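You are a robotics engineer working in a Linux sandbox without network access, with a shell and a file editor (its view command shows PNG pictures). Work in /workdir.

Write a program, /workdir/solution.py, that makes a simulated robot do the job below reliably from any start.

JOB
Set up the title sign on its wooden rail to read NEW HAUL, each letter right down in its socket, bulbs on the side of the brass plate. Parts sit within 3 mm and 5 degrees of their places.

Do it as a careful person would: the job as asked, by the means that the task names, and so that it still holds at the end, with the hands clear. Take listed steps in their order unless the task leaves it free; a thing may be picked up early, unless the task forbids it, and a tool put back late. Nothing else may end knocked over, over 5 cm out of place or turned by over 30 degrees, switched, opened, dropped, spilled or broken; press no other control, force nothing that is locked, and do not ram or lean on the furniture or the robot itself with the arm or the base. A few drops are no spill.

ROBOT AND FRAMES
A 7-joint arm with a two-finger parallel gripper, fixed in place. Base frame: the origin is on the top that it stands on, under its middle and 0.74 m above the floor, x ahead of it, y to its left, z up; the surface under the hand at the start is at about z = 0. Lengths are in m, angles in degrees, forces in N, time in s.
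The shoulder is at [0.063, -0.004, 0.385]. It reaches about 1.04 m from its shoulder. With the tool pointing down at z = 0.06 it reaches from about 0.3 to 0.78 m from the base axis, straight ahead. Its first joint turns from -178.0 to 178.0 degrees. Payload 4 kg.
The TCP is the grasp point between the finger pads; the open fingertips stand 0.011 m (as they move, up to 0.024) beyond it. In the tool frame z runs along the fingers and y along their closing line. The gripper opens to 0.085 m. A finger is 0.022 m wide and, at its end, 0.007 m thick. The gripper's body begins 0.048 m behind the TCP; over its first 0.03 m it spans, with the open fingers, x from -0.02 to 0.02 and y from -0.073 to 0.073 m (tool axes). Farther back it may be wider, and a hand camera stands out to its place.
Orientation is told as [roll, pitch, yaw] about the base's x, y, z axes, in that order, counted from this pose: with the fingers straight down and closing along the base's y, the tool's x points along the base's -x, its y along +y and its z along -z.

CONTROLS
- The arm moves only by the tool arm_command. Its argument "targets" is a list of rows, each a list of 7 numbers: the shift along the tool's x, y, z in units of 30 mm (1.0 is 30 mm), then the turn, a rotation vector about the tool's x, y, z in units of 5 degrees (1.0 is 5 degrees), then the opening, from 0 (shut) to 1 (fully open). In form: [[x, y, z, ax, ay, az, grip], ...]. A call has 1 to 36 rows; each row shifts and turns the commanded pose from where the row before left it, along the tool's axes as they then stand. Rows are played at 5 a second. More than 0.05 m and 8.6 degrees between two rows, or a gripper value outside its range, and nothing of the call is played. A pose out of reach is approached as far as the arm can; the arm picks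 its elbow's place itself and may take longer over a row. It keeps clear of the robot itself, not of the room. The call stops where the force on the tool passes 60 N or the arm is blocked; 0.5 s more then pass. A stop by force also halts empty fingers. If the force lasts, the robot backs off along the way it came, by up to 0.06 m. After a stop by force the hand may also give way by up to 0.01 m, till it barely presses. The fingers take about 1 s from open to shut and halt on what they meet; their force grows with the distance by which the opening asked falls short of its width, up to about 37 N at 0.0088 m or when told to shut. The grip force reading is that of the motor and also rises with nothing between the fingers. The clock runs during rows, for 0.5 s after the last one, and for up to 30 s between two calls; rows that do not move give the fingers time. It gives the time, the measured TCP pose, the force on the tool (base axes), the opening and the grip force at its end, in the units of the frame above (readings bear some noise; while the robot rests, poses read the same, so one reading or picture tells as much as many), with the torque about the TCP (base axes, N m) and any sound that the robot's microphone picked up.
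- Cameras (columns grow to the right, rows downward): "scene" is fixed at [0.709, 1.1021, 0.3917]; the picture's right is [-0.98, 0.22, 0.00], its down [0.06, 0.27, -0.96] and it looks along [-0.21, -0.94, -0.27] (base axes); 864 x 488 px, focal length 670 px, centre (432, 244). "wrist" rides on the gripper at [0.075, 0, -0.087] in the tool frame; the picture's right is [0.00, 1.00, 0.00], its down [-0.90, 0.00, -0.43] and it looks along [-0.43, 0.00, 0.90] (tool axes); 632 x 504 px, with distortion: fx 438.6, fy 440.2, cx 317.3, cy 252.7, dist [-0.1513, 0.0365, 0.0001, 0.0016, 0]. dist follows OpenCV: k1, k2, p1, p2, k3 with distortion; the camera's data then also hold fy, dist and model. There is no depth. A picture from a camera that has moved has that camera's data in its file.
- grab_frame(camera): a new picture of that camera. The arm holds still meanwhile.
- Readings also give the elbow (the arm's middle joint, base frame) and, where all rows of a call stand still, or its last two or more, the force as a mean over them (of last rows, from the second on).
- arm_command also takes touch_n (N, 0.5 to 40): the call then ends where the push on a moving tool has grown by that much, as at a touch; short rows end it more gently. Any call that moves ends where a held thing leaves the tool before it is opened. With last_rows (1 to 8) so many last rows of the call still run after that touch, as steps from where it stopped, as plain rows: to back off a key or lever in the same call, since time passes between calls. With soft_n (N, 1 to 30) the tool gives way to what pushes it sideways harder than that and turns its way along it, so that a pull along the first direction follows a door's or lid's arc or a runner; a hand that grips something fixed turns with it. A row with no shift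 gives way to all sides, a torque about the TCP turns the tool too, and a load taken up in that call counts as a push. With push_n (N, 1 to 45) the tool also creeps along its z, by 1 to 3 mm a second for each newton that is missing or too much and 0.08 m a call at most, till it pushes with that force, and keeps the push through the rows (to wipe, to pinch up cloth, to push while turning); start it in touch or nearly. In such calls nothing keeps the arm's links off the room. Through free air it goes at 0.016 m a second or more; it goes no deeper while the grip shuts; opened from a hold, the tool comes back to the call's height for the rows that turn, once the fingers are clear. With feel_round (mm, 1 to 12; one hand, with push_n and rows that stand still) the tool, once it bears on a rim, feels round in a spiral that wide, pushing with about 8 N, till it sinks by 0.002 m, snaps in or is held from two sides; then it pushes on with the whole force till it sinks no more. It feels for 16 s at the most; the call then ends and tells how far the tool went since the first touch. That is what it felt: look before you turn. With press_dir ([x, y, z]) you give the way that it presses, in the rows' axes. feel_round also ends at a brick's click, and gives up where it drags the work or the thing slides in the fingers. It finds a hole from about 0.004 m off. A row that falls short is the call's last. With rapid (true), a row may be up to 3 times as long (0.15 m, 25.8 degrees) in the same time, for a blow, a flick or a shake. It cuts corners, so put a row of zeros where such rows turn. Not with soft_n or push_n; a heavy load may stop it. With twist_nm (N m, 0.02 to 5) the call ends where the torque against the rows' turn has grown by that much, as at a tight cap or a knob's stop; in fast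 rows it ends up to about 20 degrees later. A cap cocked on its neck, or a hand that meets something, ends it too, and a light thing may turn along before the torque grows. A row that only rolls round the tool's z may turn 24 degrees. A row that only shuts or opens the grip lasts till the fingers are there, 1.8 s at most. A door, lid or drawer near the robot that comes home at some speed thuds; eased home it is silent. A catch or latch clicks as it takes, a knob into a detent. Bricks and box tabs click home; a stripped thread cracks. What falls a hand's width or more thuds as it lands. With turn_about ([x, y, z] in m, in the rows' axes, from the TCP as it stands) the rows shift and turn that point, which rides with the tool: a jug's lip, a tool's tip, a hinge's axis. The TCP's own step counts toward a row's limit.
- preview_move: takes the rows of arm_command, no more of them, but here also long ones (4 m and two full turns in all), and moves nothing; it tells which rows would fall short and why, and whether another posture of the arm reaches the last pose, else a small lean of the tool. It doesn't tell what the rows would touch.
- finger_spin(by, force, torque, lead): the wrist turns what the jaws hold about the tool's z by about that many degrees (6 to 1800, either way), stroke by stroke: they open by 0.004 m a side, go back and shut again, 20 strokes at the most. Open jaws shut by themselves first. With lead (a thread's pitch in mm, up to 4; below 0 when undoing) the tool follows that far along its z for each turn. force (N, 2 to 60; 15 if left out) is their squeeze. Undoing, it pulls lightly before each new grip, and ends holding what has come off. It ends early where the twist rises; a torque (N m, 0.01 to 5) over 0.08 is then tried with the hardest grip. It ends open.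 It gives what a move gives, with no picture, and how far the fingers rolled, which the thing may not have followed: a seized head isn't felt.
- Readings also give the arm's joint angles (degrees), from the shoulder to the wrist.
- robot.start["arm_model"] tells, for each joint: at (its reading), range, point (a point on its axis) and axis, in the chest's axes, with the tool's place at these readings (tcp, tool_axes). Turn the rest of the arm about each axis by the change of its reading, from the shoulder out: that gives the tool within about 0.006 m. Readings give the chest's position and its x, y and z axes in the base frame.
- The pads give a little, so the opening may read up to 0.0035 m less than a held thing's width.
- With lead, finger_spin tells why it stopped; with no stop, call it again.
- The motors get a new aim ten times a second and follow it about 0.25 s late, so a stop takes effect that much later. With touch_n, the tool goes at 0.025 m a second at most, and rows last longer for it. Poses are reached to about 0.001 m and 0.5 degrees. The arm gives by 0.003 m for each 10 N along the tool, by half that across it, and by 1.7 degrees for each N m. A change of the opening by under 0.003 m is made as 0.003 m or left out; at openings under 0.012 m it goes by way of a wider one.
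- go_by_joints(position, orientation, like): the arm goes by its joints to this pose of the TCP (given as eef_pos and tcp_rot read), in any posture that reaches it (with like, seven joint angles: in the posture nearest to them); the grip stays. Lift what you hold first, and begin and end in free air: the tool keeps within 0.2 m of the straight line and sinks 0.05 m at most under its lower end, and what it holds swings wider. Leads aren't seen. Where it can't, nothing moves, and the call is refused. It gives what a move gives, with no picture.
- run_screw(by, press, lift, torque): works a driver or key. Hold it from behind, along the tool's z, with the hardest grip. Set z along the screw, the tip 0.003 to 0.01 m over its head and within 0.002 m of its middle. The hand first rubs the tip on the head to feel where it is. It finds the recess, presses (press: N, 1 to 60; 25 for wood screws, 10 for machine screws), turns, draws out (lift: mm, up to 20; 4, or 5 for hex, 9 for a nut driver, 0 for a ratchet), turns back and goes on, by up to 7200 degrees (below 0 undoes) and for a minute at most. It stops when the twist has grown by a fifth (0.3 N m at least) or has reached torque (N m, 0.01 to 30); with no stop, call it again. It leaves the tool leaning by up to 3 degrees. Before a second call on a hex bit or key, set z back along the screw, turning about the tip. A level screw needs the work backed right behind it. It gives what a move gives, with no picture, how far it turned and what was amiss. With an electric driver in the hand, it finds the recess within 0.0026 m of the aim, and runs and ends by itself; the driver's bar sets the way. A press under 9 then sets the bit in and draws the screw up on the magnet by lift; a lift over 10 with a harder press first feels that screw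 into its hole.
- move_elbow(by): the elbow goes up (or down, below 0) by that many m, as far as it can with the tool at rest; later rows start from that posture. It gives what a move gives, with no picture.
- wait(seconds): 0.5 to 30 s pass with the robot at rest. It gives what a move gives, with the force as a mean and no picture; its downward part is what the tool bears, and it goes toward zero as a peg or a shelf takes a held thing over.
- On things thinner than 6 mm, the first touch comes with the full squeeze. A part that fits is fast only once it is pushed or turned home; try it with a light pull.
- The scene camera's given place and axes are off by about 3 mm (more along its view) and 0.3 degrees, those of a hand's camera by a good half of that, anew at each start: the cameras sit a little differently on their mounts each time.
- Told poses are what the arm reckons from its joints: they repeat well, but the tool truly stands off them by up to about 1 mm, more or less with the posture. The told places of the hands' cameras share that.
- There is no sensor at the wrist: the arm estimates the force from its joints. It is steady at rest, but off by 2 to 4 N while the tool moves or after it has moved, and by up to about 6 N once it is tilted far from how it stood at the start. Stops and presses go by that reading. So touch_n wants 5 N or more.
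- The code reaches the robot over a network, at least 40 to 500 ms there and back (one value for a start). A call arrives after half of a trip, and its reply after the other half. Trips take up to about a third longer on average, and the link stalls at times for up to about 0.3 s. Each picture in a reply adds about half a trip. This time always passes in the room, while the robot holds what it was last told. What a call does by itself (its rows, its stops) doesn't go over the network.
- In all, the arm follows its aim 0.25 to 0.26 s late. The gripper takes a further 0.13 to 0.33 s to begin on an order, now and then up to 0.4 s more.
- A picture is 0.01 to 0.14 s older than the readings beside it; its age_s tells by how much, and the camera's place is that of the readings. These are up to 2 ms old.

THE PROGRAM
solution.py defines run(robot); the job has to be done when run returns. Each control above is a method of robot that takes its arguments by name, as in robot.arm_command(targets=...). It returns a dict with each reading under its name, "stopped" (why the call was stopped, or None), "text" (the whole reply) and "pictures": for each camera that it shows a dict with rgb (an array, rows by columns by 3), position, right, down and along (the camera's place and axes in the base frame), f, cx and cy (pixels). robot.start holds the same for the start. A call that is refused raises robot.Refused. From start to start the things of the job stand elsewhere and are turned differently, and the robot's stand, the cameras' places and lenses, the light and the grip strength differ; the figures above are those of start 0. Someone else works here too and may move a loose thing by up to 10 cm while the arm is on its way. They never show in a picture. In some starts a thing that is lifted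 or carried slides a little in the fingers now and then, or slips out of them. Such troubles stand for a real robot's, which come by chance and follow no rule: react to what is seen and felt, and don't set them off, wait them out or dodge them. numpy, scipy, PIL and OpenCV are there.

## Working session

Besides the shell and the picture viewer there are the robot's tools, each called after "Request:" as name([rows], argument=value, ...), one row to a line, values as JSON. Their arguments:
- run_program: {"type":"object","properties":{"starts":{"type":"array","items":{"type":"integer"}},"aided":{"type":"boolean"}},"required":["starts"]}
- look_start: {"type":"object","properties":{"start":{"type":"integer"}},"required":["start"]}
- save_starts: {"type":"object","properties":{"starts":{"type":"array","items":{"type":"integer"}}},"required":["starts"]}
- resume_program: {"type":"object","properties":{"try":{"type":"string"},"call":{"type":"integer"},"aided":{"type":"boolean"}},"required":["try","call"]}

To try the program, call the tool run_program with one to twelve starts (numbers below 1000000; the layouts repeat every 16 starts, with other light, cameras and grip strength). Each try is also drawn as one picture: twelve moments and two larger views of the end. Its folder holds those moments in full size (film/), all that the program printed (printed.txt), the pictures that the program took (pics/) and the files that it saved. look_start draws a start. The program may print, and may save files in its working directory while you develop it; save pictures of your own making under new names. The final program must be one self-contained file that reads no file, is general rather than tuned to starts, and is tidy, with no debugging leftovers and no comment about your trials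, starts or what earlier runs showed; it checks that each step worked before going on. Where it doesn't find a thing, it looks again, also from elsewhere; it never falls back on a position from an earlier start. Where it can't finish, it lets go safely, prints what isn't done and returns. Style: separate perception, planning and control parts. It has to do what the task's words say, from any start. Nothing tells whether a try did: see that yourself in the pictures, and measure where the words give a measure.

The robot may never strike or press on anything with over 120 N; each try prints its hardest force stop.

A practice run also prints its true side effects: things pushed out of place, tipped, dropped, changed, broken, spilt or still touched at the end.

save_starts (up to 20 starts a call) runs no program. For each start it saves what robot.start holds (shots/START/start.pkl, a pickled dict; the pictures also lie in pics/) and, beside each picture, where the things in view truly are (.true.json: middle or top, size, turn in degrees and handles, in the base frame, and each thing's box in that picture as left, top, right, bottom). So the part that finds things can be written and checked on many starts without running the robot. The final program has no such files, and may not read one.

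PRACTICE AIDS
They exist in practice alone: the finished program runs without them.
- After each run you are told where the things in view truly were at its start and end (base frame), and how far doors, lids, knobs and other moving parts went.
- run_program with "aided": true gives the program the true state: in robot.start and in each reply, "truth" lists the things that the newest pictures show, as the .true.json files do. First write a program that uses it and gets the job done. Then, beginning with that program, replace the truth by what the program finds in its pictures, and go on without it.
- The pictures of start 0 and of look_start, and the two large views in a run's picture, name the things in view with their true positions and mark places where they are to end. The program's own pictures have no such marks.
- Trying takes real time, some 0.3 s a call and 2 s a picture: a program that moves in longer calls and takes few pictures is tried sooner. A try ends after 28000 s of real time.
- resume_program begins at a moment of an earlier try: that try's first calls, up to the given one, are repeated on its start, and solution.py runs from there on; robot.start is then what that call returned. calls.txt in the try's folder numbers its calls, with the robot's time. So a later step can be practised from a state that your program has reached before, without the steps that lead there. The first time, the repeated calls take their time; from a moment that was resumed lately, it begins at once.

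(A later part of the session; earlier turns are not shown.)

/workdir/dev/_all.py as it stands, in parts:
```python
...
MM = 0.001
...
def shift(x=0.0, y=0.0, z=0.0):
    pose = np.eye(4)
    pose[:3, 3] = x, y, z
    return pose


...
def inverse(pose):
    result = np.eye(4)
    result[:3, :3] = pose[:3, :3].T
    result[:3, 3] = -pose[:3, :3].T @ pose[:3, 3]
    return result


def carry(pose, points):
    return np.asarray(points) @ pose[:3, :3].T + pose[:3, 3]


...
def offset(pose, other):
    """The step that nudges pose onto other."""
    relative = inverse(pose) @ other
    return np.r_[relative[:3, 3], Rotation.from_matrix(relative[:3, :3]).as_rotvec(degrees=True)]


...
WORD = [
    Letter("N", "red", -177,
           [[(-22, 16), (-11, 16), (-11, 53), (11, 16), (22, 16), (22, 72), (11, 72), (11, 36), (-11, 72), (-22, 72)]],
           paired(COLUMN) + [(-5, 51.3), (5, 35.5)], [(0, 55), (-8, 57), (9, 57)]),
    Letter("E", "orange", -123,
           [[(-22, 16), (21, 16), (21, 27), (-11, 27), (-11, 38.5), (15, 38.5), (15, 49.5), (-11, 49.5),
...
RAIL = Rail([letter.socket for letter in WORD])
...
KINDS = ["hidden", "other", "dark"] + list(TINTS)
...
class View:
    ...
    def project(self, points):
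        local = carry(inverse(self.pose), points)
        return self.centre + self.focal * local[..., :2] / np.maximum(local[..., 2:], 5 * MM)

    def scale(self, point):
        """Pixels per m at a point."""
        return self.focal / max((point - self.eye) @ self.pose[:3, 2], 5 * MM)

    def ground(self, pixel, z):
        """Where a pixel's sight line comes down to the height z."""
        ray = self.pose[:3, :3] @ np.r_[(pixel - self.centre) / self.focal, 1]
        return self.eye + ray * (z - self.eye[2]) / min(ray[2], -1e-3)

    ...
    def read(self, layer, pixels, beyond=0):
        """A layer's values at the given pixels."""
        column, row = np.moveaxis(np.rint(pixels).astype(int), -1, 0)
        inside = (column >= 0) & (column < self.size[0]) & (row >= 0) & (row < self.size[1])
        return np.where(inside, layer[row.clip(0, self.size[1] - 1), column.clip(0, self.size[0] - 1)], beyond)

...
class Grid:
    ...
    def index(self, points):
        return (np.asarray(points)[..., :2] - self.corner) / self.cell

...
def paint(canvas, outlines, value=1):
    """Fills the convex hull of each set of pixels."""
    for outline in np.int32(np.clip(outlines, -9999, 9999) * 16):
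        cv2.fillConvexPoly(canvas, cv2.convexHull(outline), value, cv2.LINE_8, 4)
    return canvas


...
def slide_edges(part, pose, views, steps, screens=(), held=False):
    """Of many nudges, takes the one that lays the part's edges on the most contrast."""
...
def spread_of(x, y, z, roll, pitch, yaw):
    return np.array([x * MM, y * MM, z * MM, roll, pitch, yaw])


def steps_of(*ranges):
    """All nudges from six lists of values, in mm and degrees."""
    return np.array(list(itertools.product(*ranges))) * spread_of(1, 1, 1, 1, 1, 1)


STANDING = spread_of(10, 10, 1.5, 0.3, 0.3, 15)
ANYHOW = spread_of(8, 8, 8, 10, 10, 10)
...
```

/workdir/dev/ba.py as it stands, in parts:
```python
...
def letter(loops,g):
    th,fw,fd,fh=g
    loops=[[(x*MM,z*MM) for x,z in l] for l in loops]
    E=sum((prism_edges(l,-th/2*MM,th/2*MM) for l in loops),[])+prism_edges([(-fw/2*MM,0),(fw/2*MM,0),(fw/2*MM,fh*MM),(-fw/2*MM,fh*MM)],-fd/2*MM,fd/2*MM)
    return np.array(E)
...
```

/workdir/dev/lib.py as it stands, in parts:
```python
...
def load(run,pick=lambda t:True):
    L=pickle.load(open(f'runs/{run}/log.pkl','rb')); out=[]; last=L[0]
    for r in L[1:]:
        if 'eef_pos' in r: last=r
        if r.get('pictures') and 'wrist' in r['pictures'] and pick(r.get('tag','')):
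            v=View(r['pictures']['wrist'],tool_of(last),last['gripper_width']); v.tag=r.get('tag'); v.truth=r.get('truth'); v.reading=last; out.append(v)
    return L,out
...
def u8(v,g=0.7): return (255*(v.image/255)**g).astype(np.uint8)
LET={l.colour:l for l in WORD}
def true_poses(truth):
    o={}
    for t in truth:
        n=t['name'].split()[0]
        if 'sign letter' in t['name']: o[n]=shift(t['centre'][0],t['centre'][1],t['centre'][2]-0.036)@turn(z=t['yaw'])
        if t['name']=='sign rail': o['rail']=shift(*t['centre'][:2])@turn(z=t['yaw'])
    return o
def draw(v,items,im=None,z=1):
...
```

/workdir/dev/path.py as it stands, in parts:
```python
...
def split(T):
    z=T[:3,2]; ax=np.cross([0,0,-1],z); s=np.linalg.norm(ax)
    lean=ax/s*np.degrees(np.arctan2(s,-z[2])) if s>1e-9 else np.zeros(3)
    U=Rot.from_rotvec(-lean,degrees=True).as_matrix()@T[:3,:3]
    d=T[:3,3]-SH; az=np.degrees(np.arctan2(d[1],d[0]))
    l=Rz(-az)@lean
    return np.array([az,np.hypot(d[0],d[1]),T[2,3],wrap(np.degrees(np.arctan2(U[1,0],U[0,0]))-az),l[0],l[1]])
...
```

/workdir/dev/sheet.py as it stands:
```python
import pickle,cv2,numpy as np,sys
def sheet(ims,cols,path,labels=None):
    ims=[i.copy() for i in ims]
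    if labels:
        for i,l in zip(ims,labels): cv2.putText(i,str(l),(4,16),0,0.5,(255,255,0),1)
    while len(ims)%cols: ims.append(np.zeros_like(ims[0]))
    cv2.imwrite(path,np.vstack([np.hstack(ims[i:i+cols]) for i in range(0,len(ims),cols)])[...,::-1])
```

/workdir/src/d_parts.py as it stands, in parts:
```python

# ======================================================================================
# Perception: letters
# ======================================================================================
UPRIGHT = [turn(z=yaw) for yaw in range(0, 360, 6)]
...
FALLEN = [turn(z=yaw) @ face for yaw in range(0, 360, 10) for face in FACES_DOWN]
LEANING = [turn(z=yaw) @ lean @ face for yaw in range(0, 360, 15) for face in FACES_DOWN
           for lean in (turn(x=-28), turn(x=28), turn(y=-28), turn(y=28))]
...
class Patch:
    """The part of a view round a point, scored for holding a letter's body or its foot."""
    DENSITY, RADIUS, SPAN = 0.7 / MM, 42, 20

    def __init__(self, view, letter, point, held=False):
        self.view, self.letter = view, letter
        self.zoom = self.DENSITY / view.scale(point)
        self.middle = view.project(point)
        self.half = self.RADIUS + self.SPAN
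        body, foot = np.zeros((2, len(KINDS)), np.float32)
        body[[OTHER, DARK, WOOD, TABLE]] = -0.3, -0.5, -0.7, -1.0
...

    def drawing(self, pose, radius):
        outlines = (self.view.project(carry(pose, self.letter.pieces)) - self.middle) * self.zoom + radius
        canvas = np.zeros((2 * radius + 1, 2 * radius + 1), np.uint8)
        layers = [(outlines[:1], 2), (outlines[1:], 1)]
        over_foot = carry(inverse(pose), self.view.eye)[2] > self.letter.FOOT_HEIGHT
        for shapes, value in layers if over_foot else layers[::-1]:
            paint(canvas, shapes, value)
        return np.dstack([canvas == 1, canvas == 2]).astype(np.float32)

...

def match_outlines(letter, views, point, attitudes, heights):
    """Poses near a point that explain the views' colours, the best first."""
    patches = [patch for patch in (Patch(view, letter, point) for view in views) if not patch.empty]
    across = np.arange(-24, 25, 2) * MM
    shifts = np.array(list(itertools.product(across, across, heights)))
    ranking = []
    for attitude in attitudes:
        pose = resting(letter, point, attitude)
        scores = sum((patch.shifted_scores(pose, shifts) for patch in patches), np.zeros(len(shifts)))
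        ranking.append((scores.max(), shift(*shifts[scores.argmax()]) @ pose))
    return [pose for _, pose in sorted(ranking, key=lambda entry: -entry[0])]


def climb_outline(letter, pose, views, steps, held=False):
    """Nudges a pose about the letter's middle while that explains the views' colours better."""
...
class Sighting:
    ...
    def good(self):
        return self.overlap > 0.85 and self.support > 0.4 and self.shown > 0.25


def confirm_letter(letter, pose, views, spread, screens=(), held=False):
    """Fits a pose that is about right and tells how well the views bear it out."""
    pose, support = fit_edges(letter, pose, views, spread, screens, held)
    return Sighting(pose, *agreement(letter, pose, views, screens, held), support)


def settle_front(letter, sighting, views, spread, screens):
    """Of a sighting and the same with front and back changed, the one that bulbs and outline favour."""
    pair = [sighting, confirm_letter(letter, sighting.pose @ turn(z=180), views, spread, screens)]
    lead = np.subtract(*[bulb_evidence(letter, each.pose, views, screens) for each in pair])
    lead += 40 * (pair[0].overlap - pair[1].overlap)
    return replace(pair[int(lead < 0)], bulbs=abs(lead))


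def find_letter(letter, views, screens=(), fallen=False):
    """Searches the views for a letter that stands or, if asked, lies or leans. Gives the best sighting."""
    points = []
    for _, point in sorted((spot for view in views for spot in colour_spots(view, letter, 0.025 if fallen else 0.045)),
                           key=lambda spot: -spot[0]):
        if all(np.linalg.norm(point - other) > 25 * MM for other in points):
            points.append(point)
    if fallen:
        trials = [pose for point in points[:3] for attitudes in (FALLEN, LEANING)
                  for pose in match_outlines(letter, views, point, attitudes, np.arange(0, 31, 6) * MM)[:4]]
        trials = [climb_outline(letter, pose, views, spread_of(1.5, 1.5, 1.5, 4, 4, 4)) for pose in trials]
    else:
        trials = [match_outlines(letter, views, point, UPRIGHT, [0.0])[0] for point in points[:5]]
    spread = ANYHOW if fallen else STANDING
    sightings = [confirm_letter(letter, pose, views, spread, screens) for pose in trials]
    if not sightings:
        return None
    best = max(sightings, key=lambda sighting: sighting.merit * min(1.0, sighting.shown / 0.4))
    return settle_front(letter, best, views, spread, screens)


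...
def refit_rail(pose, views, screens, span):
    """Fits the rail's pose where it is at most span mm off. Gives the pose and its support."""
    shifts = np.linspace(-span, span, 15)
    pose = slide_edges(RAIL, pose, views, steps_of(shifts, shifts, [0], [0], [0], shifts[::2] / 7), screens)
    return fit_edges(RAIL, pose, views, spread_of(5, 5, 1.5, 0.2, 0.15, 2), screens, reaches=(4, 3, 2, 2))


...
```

```bash
cd /workdir && python - <<'E'
s=open('src/d_parts.py').read()
a=s.index("    def drawing(self, pose, radius):"); b=s.index("def match_outlines")
s=s[:a]+'''    def drawing(self, pose, middle, radius):
        outlines = (self.view.project(carry(pose, self.letter.pieces)) - middle) * self.zoom + radius
        canvas = np.zeros((2 * radius + 1, 2 * radius + 1), np.uint8)
        layers = [(outlines[:1], 2), (outlines[1:], 1)]
        over_foot = carry(inverse(pose), self.view.eye)[2] > self.letter.FOOT_HEIGHT
        for shapes, value in layers if over_foot else layers[::-1]:
            paint(canvas, shapes, value)
        return np.dstack([canvas == 1, canvas == 2]).astype(np.float32)

    def score(self, pose):
        return float((self.drawing(pose, self.middle, self.half) * self.scores).sum())

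    def shifted_scores(self, pose, shifts):
        """The scores of a pose after each of many small shifts."""
        middle = carry(pose, self.letter.MIDDLE)
        table = cv2.matchTemplate(self.scores, self.drawing(pose, self.view.project(middle), self.RADIUS), cv2.TM_CCORR)
        cells = (self.view.project(middle + shifts) - self.middle) * self.zoom + self.SPAN
        return ndimage.map_coordinates(table, cells.T[::-1], order=1)


def colour_spots(letter, views, heights):
    """Points where the views show something of a letter's colour and size, the best agreed on first."""
    spots = []
    for number, view in enumerate(views):
        mask = ndimage.binary_opening(view.kinds == KINDS.index(letter.colour), np.ones((2, 2)))
        mask = cv2.morphologyEx(np.uint8(mask), cv2.MORPH_CLOSE, np.ones((5, 5), np.uint8))
        _, _, stats, centres = cv2.connectedComponentsWithStats(mask)
        for (area, pixel), z in itertools.product(zip(stats[1:, cv2.CC_STAT_AREA], centres[1:]), heights):
            point = view.ground(pixel, z)
            size = area / (view.scale(point) * 40 * MM) ** 2
            if 0.15 < size < 3 and area > 40 and np.hypot(*point[:2]) < 1.1:
                spots.append((number, min(size, 0.8), point))

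    def backing(point):
        return sum(max([size * np.exp(-(np.linalg.norm(point - other) / (25 * MM)) ** 2)
                        for source, size, other in spots if source == number], default=0) for number in range(len(views)))

    points = []
    for point in sorted((point for _, _, point in spots), key=backing, reverse=True):
        if all(np.linalg.norm((point - other)[:2]) > 35 * MM for other in points):
            points.append(point)
    return points


'''+s[b:]
s=s.replace("DENSITY, RADIUS, SPAN = 0.7 / MM, 42, 20","DENSITY, RADIUS, SPAN = 0.7 / MM, 36, 24")
a=s.index("def find_letter("); b=s.index("# ======================================================================================\n# Perception: the rail")
s=s[:a]+'''def best_sighting(letter, trials, views, spread, screens):
    sightings = [confirm_letter(letter, pose, views, spread, screens) for pose in trials]
    if not sightings:
        return None
    best = max(sightings, key=lambda sighting: sighting.merit * min(1.0, sighting.shown / 0.4))
    best = settle_front(letter, best, views, spread, screens)
    return best if best.good else None


def find_standing(letter, views, screens=()):
    """Searches the views for a letter that stands on the table. Gives a sighting, or None."""
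    trials = [match_outlines(letter, views, point, UPRIGHT, [0.0])[0] for point in colour_spots(letter, views, [0.045])[:5]]
    return best_sighting(letter, trials, views, STANDING, screens)


def find_fallen(letter, views, screens=()):
    """Searches the views for a letter that lies, leans or stands on something. Gives a sighting, or None."""
    trials = [climb_outline(letter, pose, views, spread_of(1.5, 1.5, 1.5, 4, 4, 4))
              for point in colour_spots(letter, views, [0.015, 0.03, 0.045, 0.06, 0.075])[:2] for attitudes in (FALLEN, LEANING)
              for pose in match_outlines(letter, views, point, attitudes, np.arange(0, 31, 6) * MM)[:4]]
    return best_sighting(letter, trials, views, ANYHOW, screens)


def find_held(letter, view, expected, axis):
    """Finds a letter that the jaws pinch along its given axis; it may have slid or swung between them."""
    free = np.r_[np.arange(3) != axis, np.arange(3) == axis]
    spread = np.where(free, spread_of(5, 5, 5, 6, 6, 6), spread_of(2, 2, 2, 0.6, 0.6, 0.6))
    first = confirm_letter(letter, expected, [view], spread, held=True)
    trials = [climb_outline(letter, expected, [view], free * spread_of(2, 2, 2, 3, 3, 3), held=True)]
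    steps = steps_of(*[np.linspace(-6, 6, 13) if each else [0] for each in free])
    trials += [slide_edges(letter, pose, [view], steps, held=True) for pose in (expected, trials[0])]
    sightings = [confirm_letter(letter, pose, [view], spread, held=True) for pose in trials]
    return max([first] + sightings, key=lambda sighting: sighting.merit + 0.01 * (sighting is first))


'''+s[b:]
s=s.replace("return self.overlap > 0.85 and self.support > 0.4","return self.overlap > 0.75 and self.support > 0.45")
open('src/d_parts.py','w').write(s)
E
cat > dev/t8.py <<'E'
from lib import *
L,V=load('006_start2',lambda t:t.split()[-1] in('at','lift','over','h20','h4') or t.startswith('open'))
print([(v.tag,v.reading['gripper_width']) for v in V if v.tag.startswith('open')])
U=[1e3,1e3,1e3,1,1,1]; ims=[]
for v in V:
    c=v.tag.split()[0]
    if c not in LET: continue
    l=LET[c]; T=true_poses(v.truth)
    if v.tag.endswith(' at'): G=inverse(v.tool)@T[c]; continue
    t=time.time(); g=find_held(l,v,v.tool@G,1); dt=time.time()-t
    txt=''
    if 'rail' in T and v.tag.split()[1] in('h20','h4','over'):
        scr=[(l,g.pose)]+[(m,T[m.colour]) for m in WORD if m is not l and m.colour in T]
        p,sup=refit_rail(T['rail']@shift(.004,-.003),[v],scr,8); txt='rail %s %.2f  rel %s true %s'%((offset(T['rail'],p)*U).round(1),sup,(offset(p@l.seat,g.pose)*U).round(1),(offset(T['rail']@l.seat,T[c])*U).round(0)[[0,1,2,5]])
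        if 'h20' in v.tag: ims.append(draw(v,[(l,g.pose),(RAIL,p)],z=2)[60:1100,450:1000])
    print(v.tag.ljust(12),(offset(G,inverse(v.tool)@g.pose)*U).round(1),'ov %.2f sup %.2f %.1fs'%(g.overlap,g.support,dt),txt)
sheet(ims[:4],4,'v/a.png')
E
python dev/t8.py
```

```text
[('open 1', 0.0852), ('open 0.7', 0.0591), ('open 0.5', 0.0423), ('open 0.35', 0.0303), ('open 0.2', 0.0171), ('open 0', 0.0)]
red lift     [ 0.9 -1.7 -0.7 -0.7  0.2 -0.3] ov 0.90 sup 0.64 0.2s 
red over     [ 2.5 -0.3 -3.5  0.1 -2.6  0.2] ov 0.92 sup 0.86 0.2s rail [ 1.4 -0.9 -2.   0.  -0.  -0.1] 0.91  rel [-0.5  2.9 92.6 -0.3 -3.  -0.2] true [-2.  2. 92.  0.]
red h20      [ 2.4 -0.2 -3.5  0.1 -2.6  0.2] ov 0.94 sup 0.79 0.2s rail [ 1.6 -0.1 -0.7  0.  -0.  -0.1] 0.88  rel [-1.7  1.6 21.4 -0.3 -3.  -0.2] true [-3.  1. 22.  0.]
red h4       [ 2.4 -0.2 -3.2  0.2 -2.5  0.4] ov 0.96 sup 0.83 0.2s rail [ 1.5 -0.2 -0.4  0.   0.  -0. ] 0.92  rel [-0.7  0.5  4.5 -0.1 -3.1  0.1] true [-1. -0.  6.  0.]
orange lift  [ 1.3  0.9 -1.2 -0.1 -0.   0. ] ov 0.89 sup 0.90 0.2s 
orange over  [ 0.9  0.6 -1.5 -0.1 -0.2  0.1] ov 0.87 sup 0.91 0.2s rail [ 0.4 -0.3 -1.3  0.  -0.   0. ] 0.94  rel [ -1.2   1.7 102.5   0.3  -0.4   0.1] true [ -1.   1. 103.   0.]
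orange h20   [ 0.8  0.7 -1.7 -0.1 -0.2  0. ] ov 0.87 sup 0.86 0.2s rail [ 0.2 -0.1 -1.6  0.  -0.   0. ] 0.99  rel [-1.2  0.2 32.4 -0.3 -0.2  0.1] true [-1. -1. 32.  0.]
orange h4    [ 1.2  0.9 -1.3 -0.2 -0.1  0. ] ov 0.87 sup 0.85 0.2s rail [-4.8 -0.  -1.8  0.  -0.  -0.1] 0.70  rel [ 4.8  1.3 15.9 -0.  -0.5  0.2] true [-1.  1. 16.  0.]
yellow lift  [-0.3  0.5 -7.3  0.3  1.9 -0.3] ov 0.95 sup 0.80 0.2s 
yellow over  [ -1.8   1.2 -12.4   0.2   5.2  -0.2] ov 0.95 sup 0.81 0.2s rail [ 0.8  0.  -1.3 -0.  -0.   0.1] 0.82  rel [-3.3  1.  92.   0.1  5.7 -0.3] true [ 0.  1. 92.  0.]
yellow h20   [ 4.4  0.4 -3.5 -0.1 -1.9 -0.2] ov 0.91 sup 0.40 0.2s rail [ 0.5  0.3 -1.3  0.  -0.   0.1] 0.95  rel [ 2.6 -0.1 30.2 -0.6 -1.5  0.3] true [-0.  0. 22.  0.]
yellow h4    [ -1.9   1.1 -11.7   0.2   5.4  -0.4] ov 0.97 sup 0.81 0.2s rail [ 0.3  0.1 -1.3  0.  -0.   0. ] 0.98  rel [-5.   0.7  9.6 -0.2  6.3 -0.4] true [-2.  0.  9.  0.]
green lift   [ 1.4  1.7 -1.9  0.8 -0.4 -0.4] ov 0.91 sup 0.57 0.2s 
green over   [ 0.9  1.7 -2.   1.2 -0.5 -0.4] ov 0.88 sup 0.55 0.2s rail [ 0.7  0.3 -1.1 -0.   0.  -0.2] 0.93  rel [ -2.   -2.5 100.1   1.   -0.8  -0.3] true [ -2.  -3. 101.   0.]
green h20    [ 0.9  1.3 -2.   0.  -0.4 -0.2] ov 0.92 sup 0.70 0.2s rail [ 0.5  0.4 -1.6 -0.  -0.  -0.3] 0.98  rel [-2.  -2.9 30.9 -0.4 -1.   0.5] true [-2. -3. 31.  0.]
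green h4     [ 1.   1.2 -1.4  0.1  0.2  0.2] ov 0.92 sup 0.70 0.2s rail [ 0.6  0.5 -1.  -0.2 -0.  -0.3] 0.92  rel [-2.2 -3.5 15.  -0.2  0.1  0.4] true [-2. -3. 15.  0.]
teal lift    [ 0.1  0.8 -9.5  0.3 -1.5 -0.3] ov 1.00 sup 0.83 0.2s 
teal over    [ 0.2  0.6 -9.   0.2 -1.5 -0.4] ov 1.00 sup 0.89 0.2s rail [ 0.6  0.5 -1.8 -0.   0.  -0.3] 0.95  rel [-2.8 -2.1 95.2  0.3 -1.4 -0.2] true [-2. -3. 97.  0.]
teal h20     [ 1.3  1.  -1.8  0.8  1.  -0.4] ov 0.98 sup 0.71 0.2s rail [ 0.7  0.8 -1.1  0.   0.  -0.3] 0.84  rel [-2.8 -2.  31.3  0.9  1.1 -0.2] true [-4. -3. 27.  0.]
teal h4      [ 0.7  0.7 -1.6  0.6  3.2 -0.2] ov 0.99 sup 0.69 0.2s rail [ 0.7  0.9 -1.2  0.   0.  -0.3] 0.87  rel [-3.4 -2.7 16.9  0.6  3.6  0.5] true [-4. -3. 12.  0.]
blue lift    [ 0.9 -0.1 -1.5 -0.3 -0.1 -0.6] ov 0.93 sup 0.85 0.2s 
blue over    [ 0.8  0.2 -0.7  0.   0.3 -0.4] ov 0.97 sup 0.69 0.2s rail [ 1.   0.3 -0.9 -0.   0.  -0.3] 0.88  rel [ -2.7  -1.4 102.8   0.4  -0.2  -0.2] true [ -3.  -2. 103.   0.]
blue h20     [ 0.7  0.7 -2.  -0.  -0.7 -0.7] ov 0.98 sup 0.70 0.2s rail [ 0.8  0.4 -1.2 -0.   0.  -0.2] 0.98  rel [-2.4 -2.6 32.   0.3 -1.2 -0.5] true [-3. -4. 33.  0.]
blue h4      [ 1.6  0.6  1.4  0.2  0.4 -0.6] ov 0.97 sup 0.62 0.2s rail [ 0.9  0.7 -1.1 -0.   0.  -0.3] 1.00  rel [-1.  -1.5 18.9  0.5 -0.2 -0.3] true [-3. -2. 16.  0.]
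purple lift  [ 3.1  0.1  3.7 -0.1  0.4 -0. ] ov 0.88 sup 0.58 0.2s 
purple over  [ 1.4  0.8 -0.2  0.3  0.1 -0.3] ov 0.99 sup 0.75 0.2s rail [ 1.7  1.  -0.4 -0.   0.  -0.6] 0.81  rel [ -1.8  -0.7 103.4   0.1   0.3   0.6] true [ -1.  -2. 103.   0.]
purple h20   [ 1.   1.3  0.6  0.3  0.6 -0.3] ov 1.00 sup 0.71 0.2s rail [ 1.5  1.9 -1.6 -0.  -0.1 -0.8] 0.70  rel [-1.3 -0.5 34.6  0.6  0.5  0.7] true [-1. -2. 33.  0.]
purple h4    [ 1.3  0.8 -0.2  0.3 -0.1 -0.5] ov 1.00 sup 0.68 0.2s rail [ 1.5  1.7 -1.6 -0.  -0.1 -0.8] 0.75  rel [-2.4 -0.1 17.9  0.4  0.3  0.5] true [-2. -1. 17.  0.]
```

View /workdir/v/a.png

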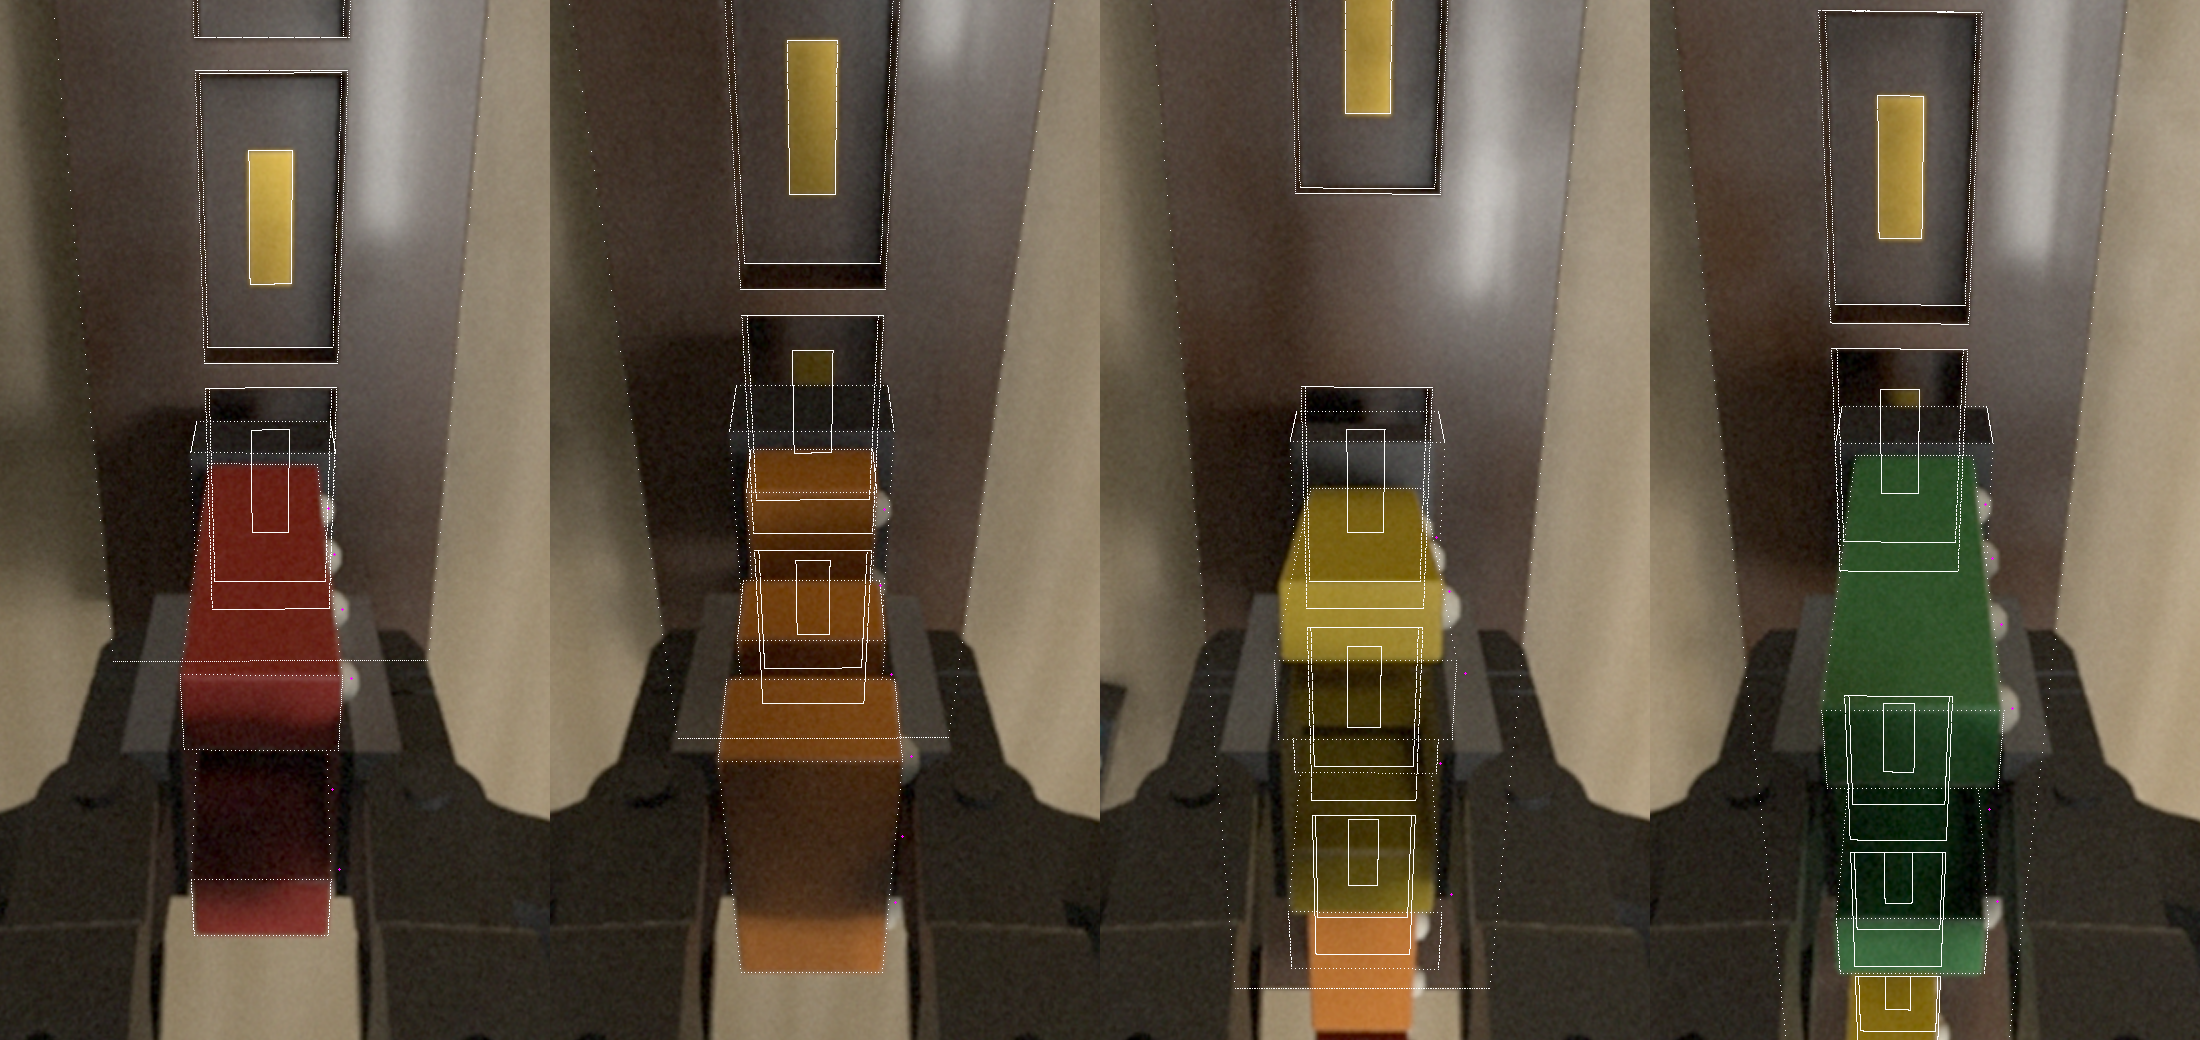

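```bash
cd /workdir && cat > dev/t9.py <<'E'
from lib import *
L,V=load('006_start2',lambda t:t in('teal lift','teal h20','blue h4','blue h20','purple lift','yellow h4','green lift'))
ims=[]
for v in V:
    c=v.tag.split()[0]
    im=cv2.resize(u8(v,0.55),None,fx=2.5,fy=2.5,interpolation=cv2.INTER_CUBIC)[450:1400,730:1070]
    ims.append(im)
sheet(ims,7,'v/a.png',[v.tag for v in V])
E
python dev/t9.py
```

```text
(no output)
```

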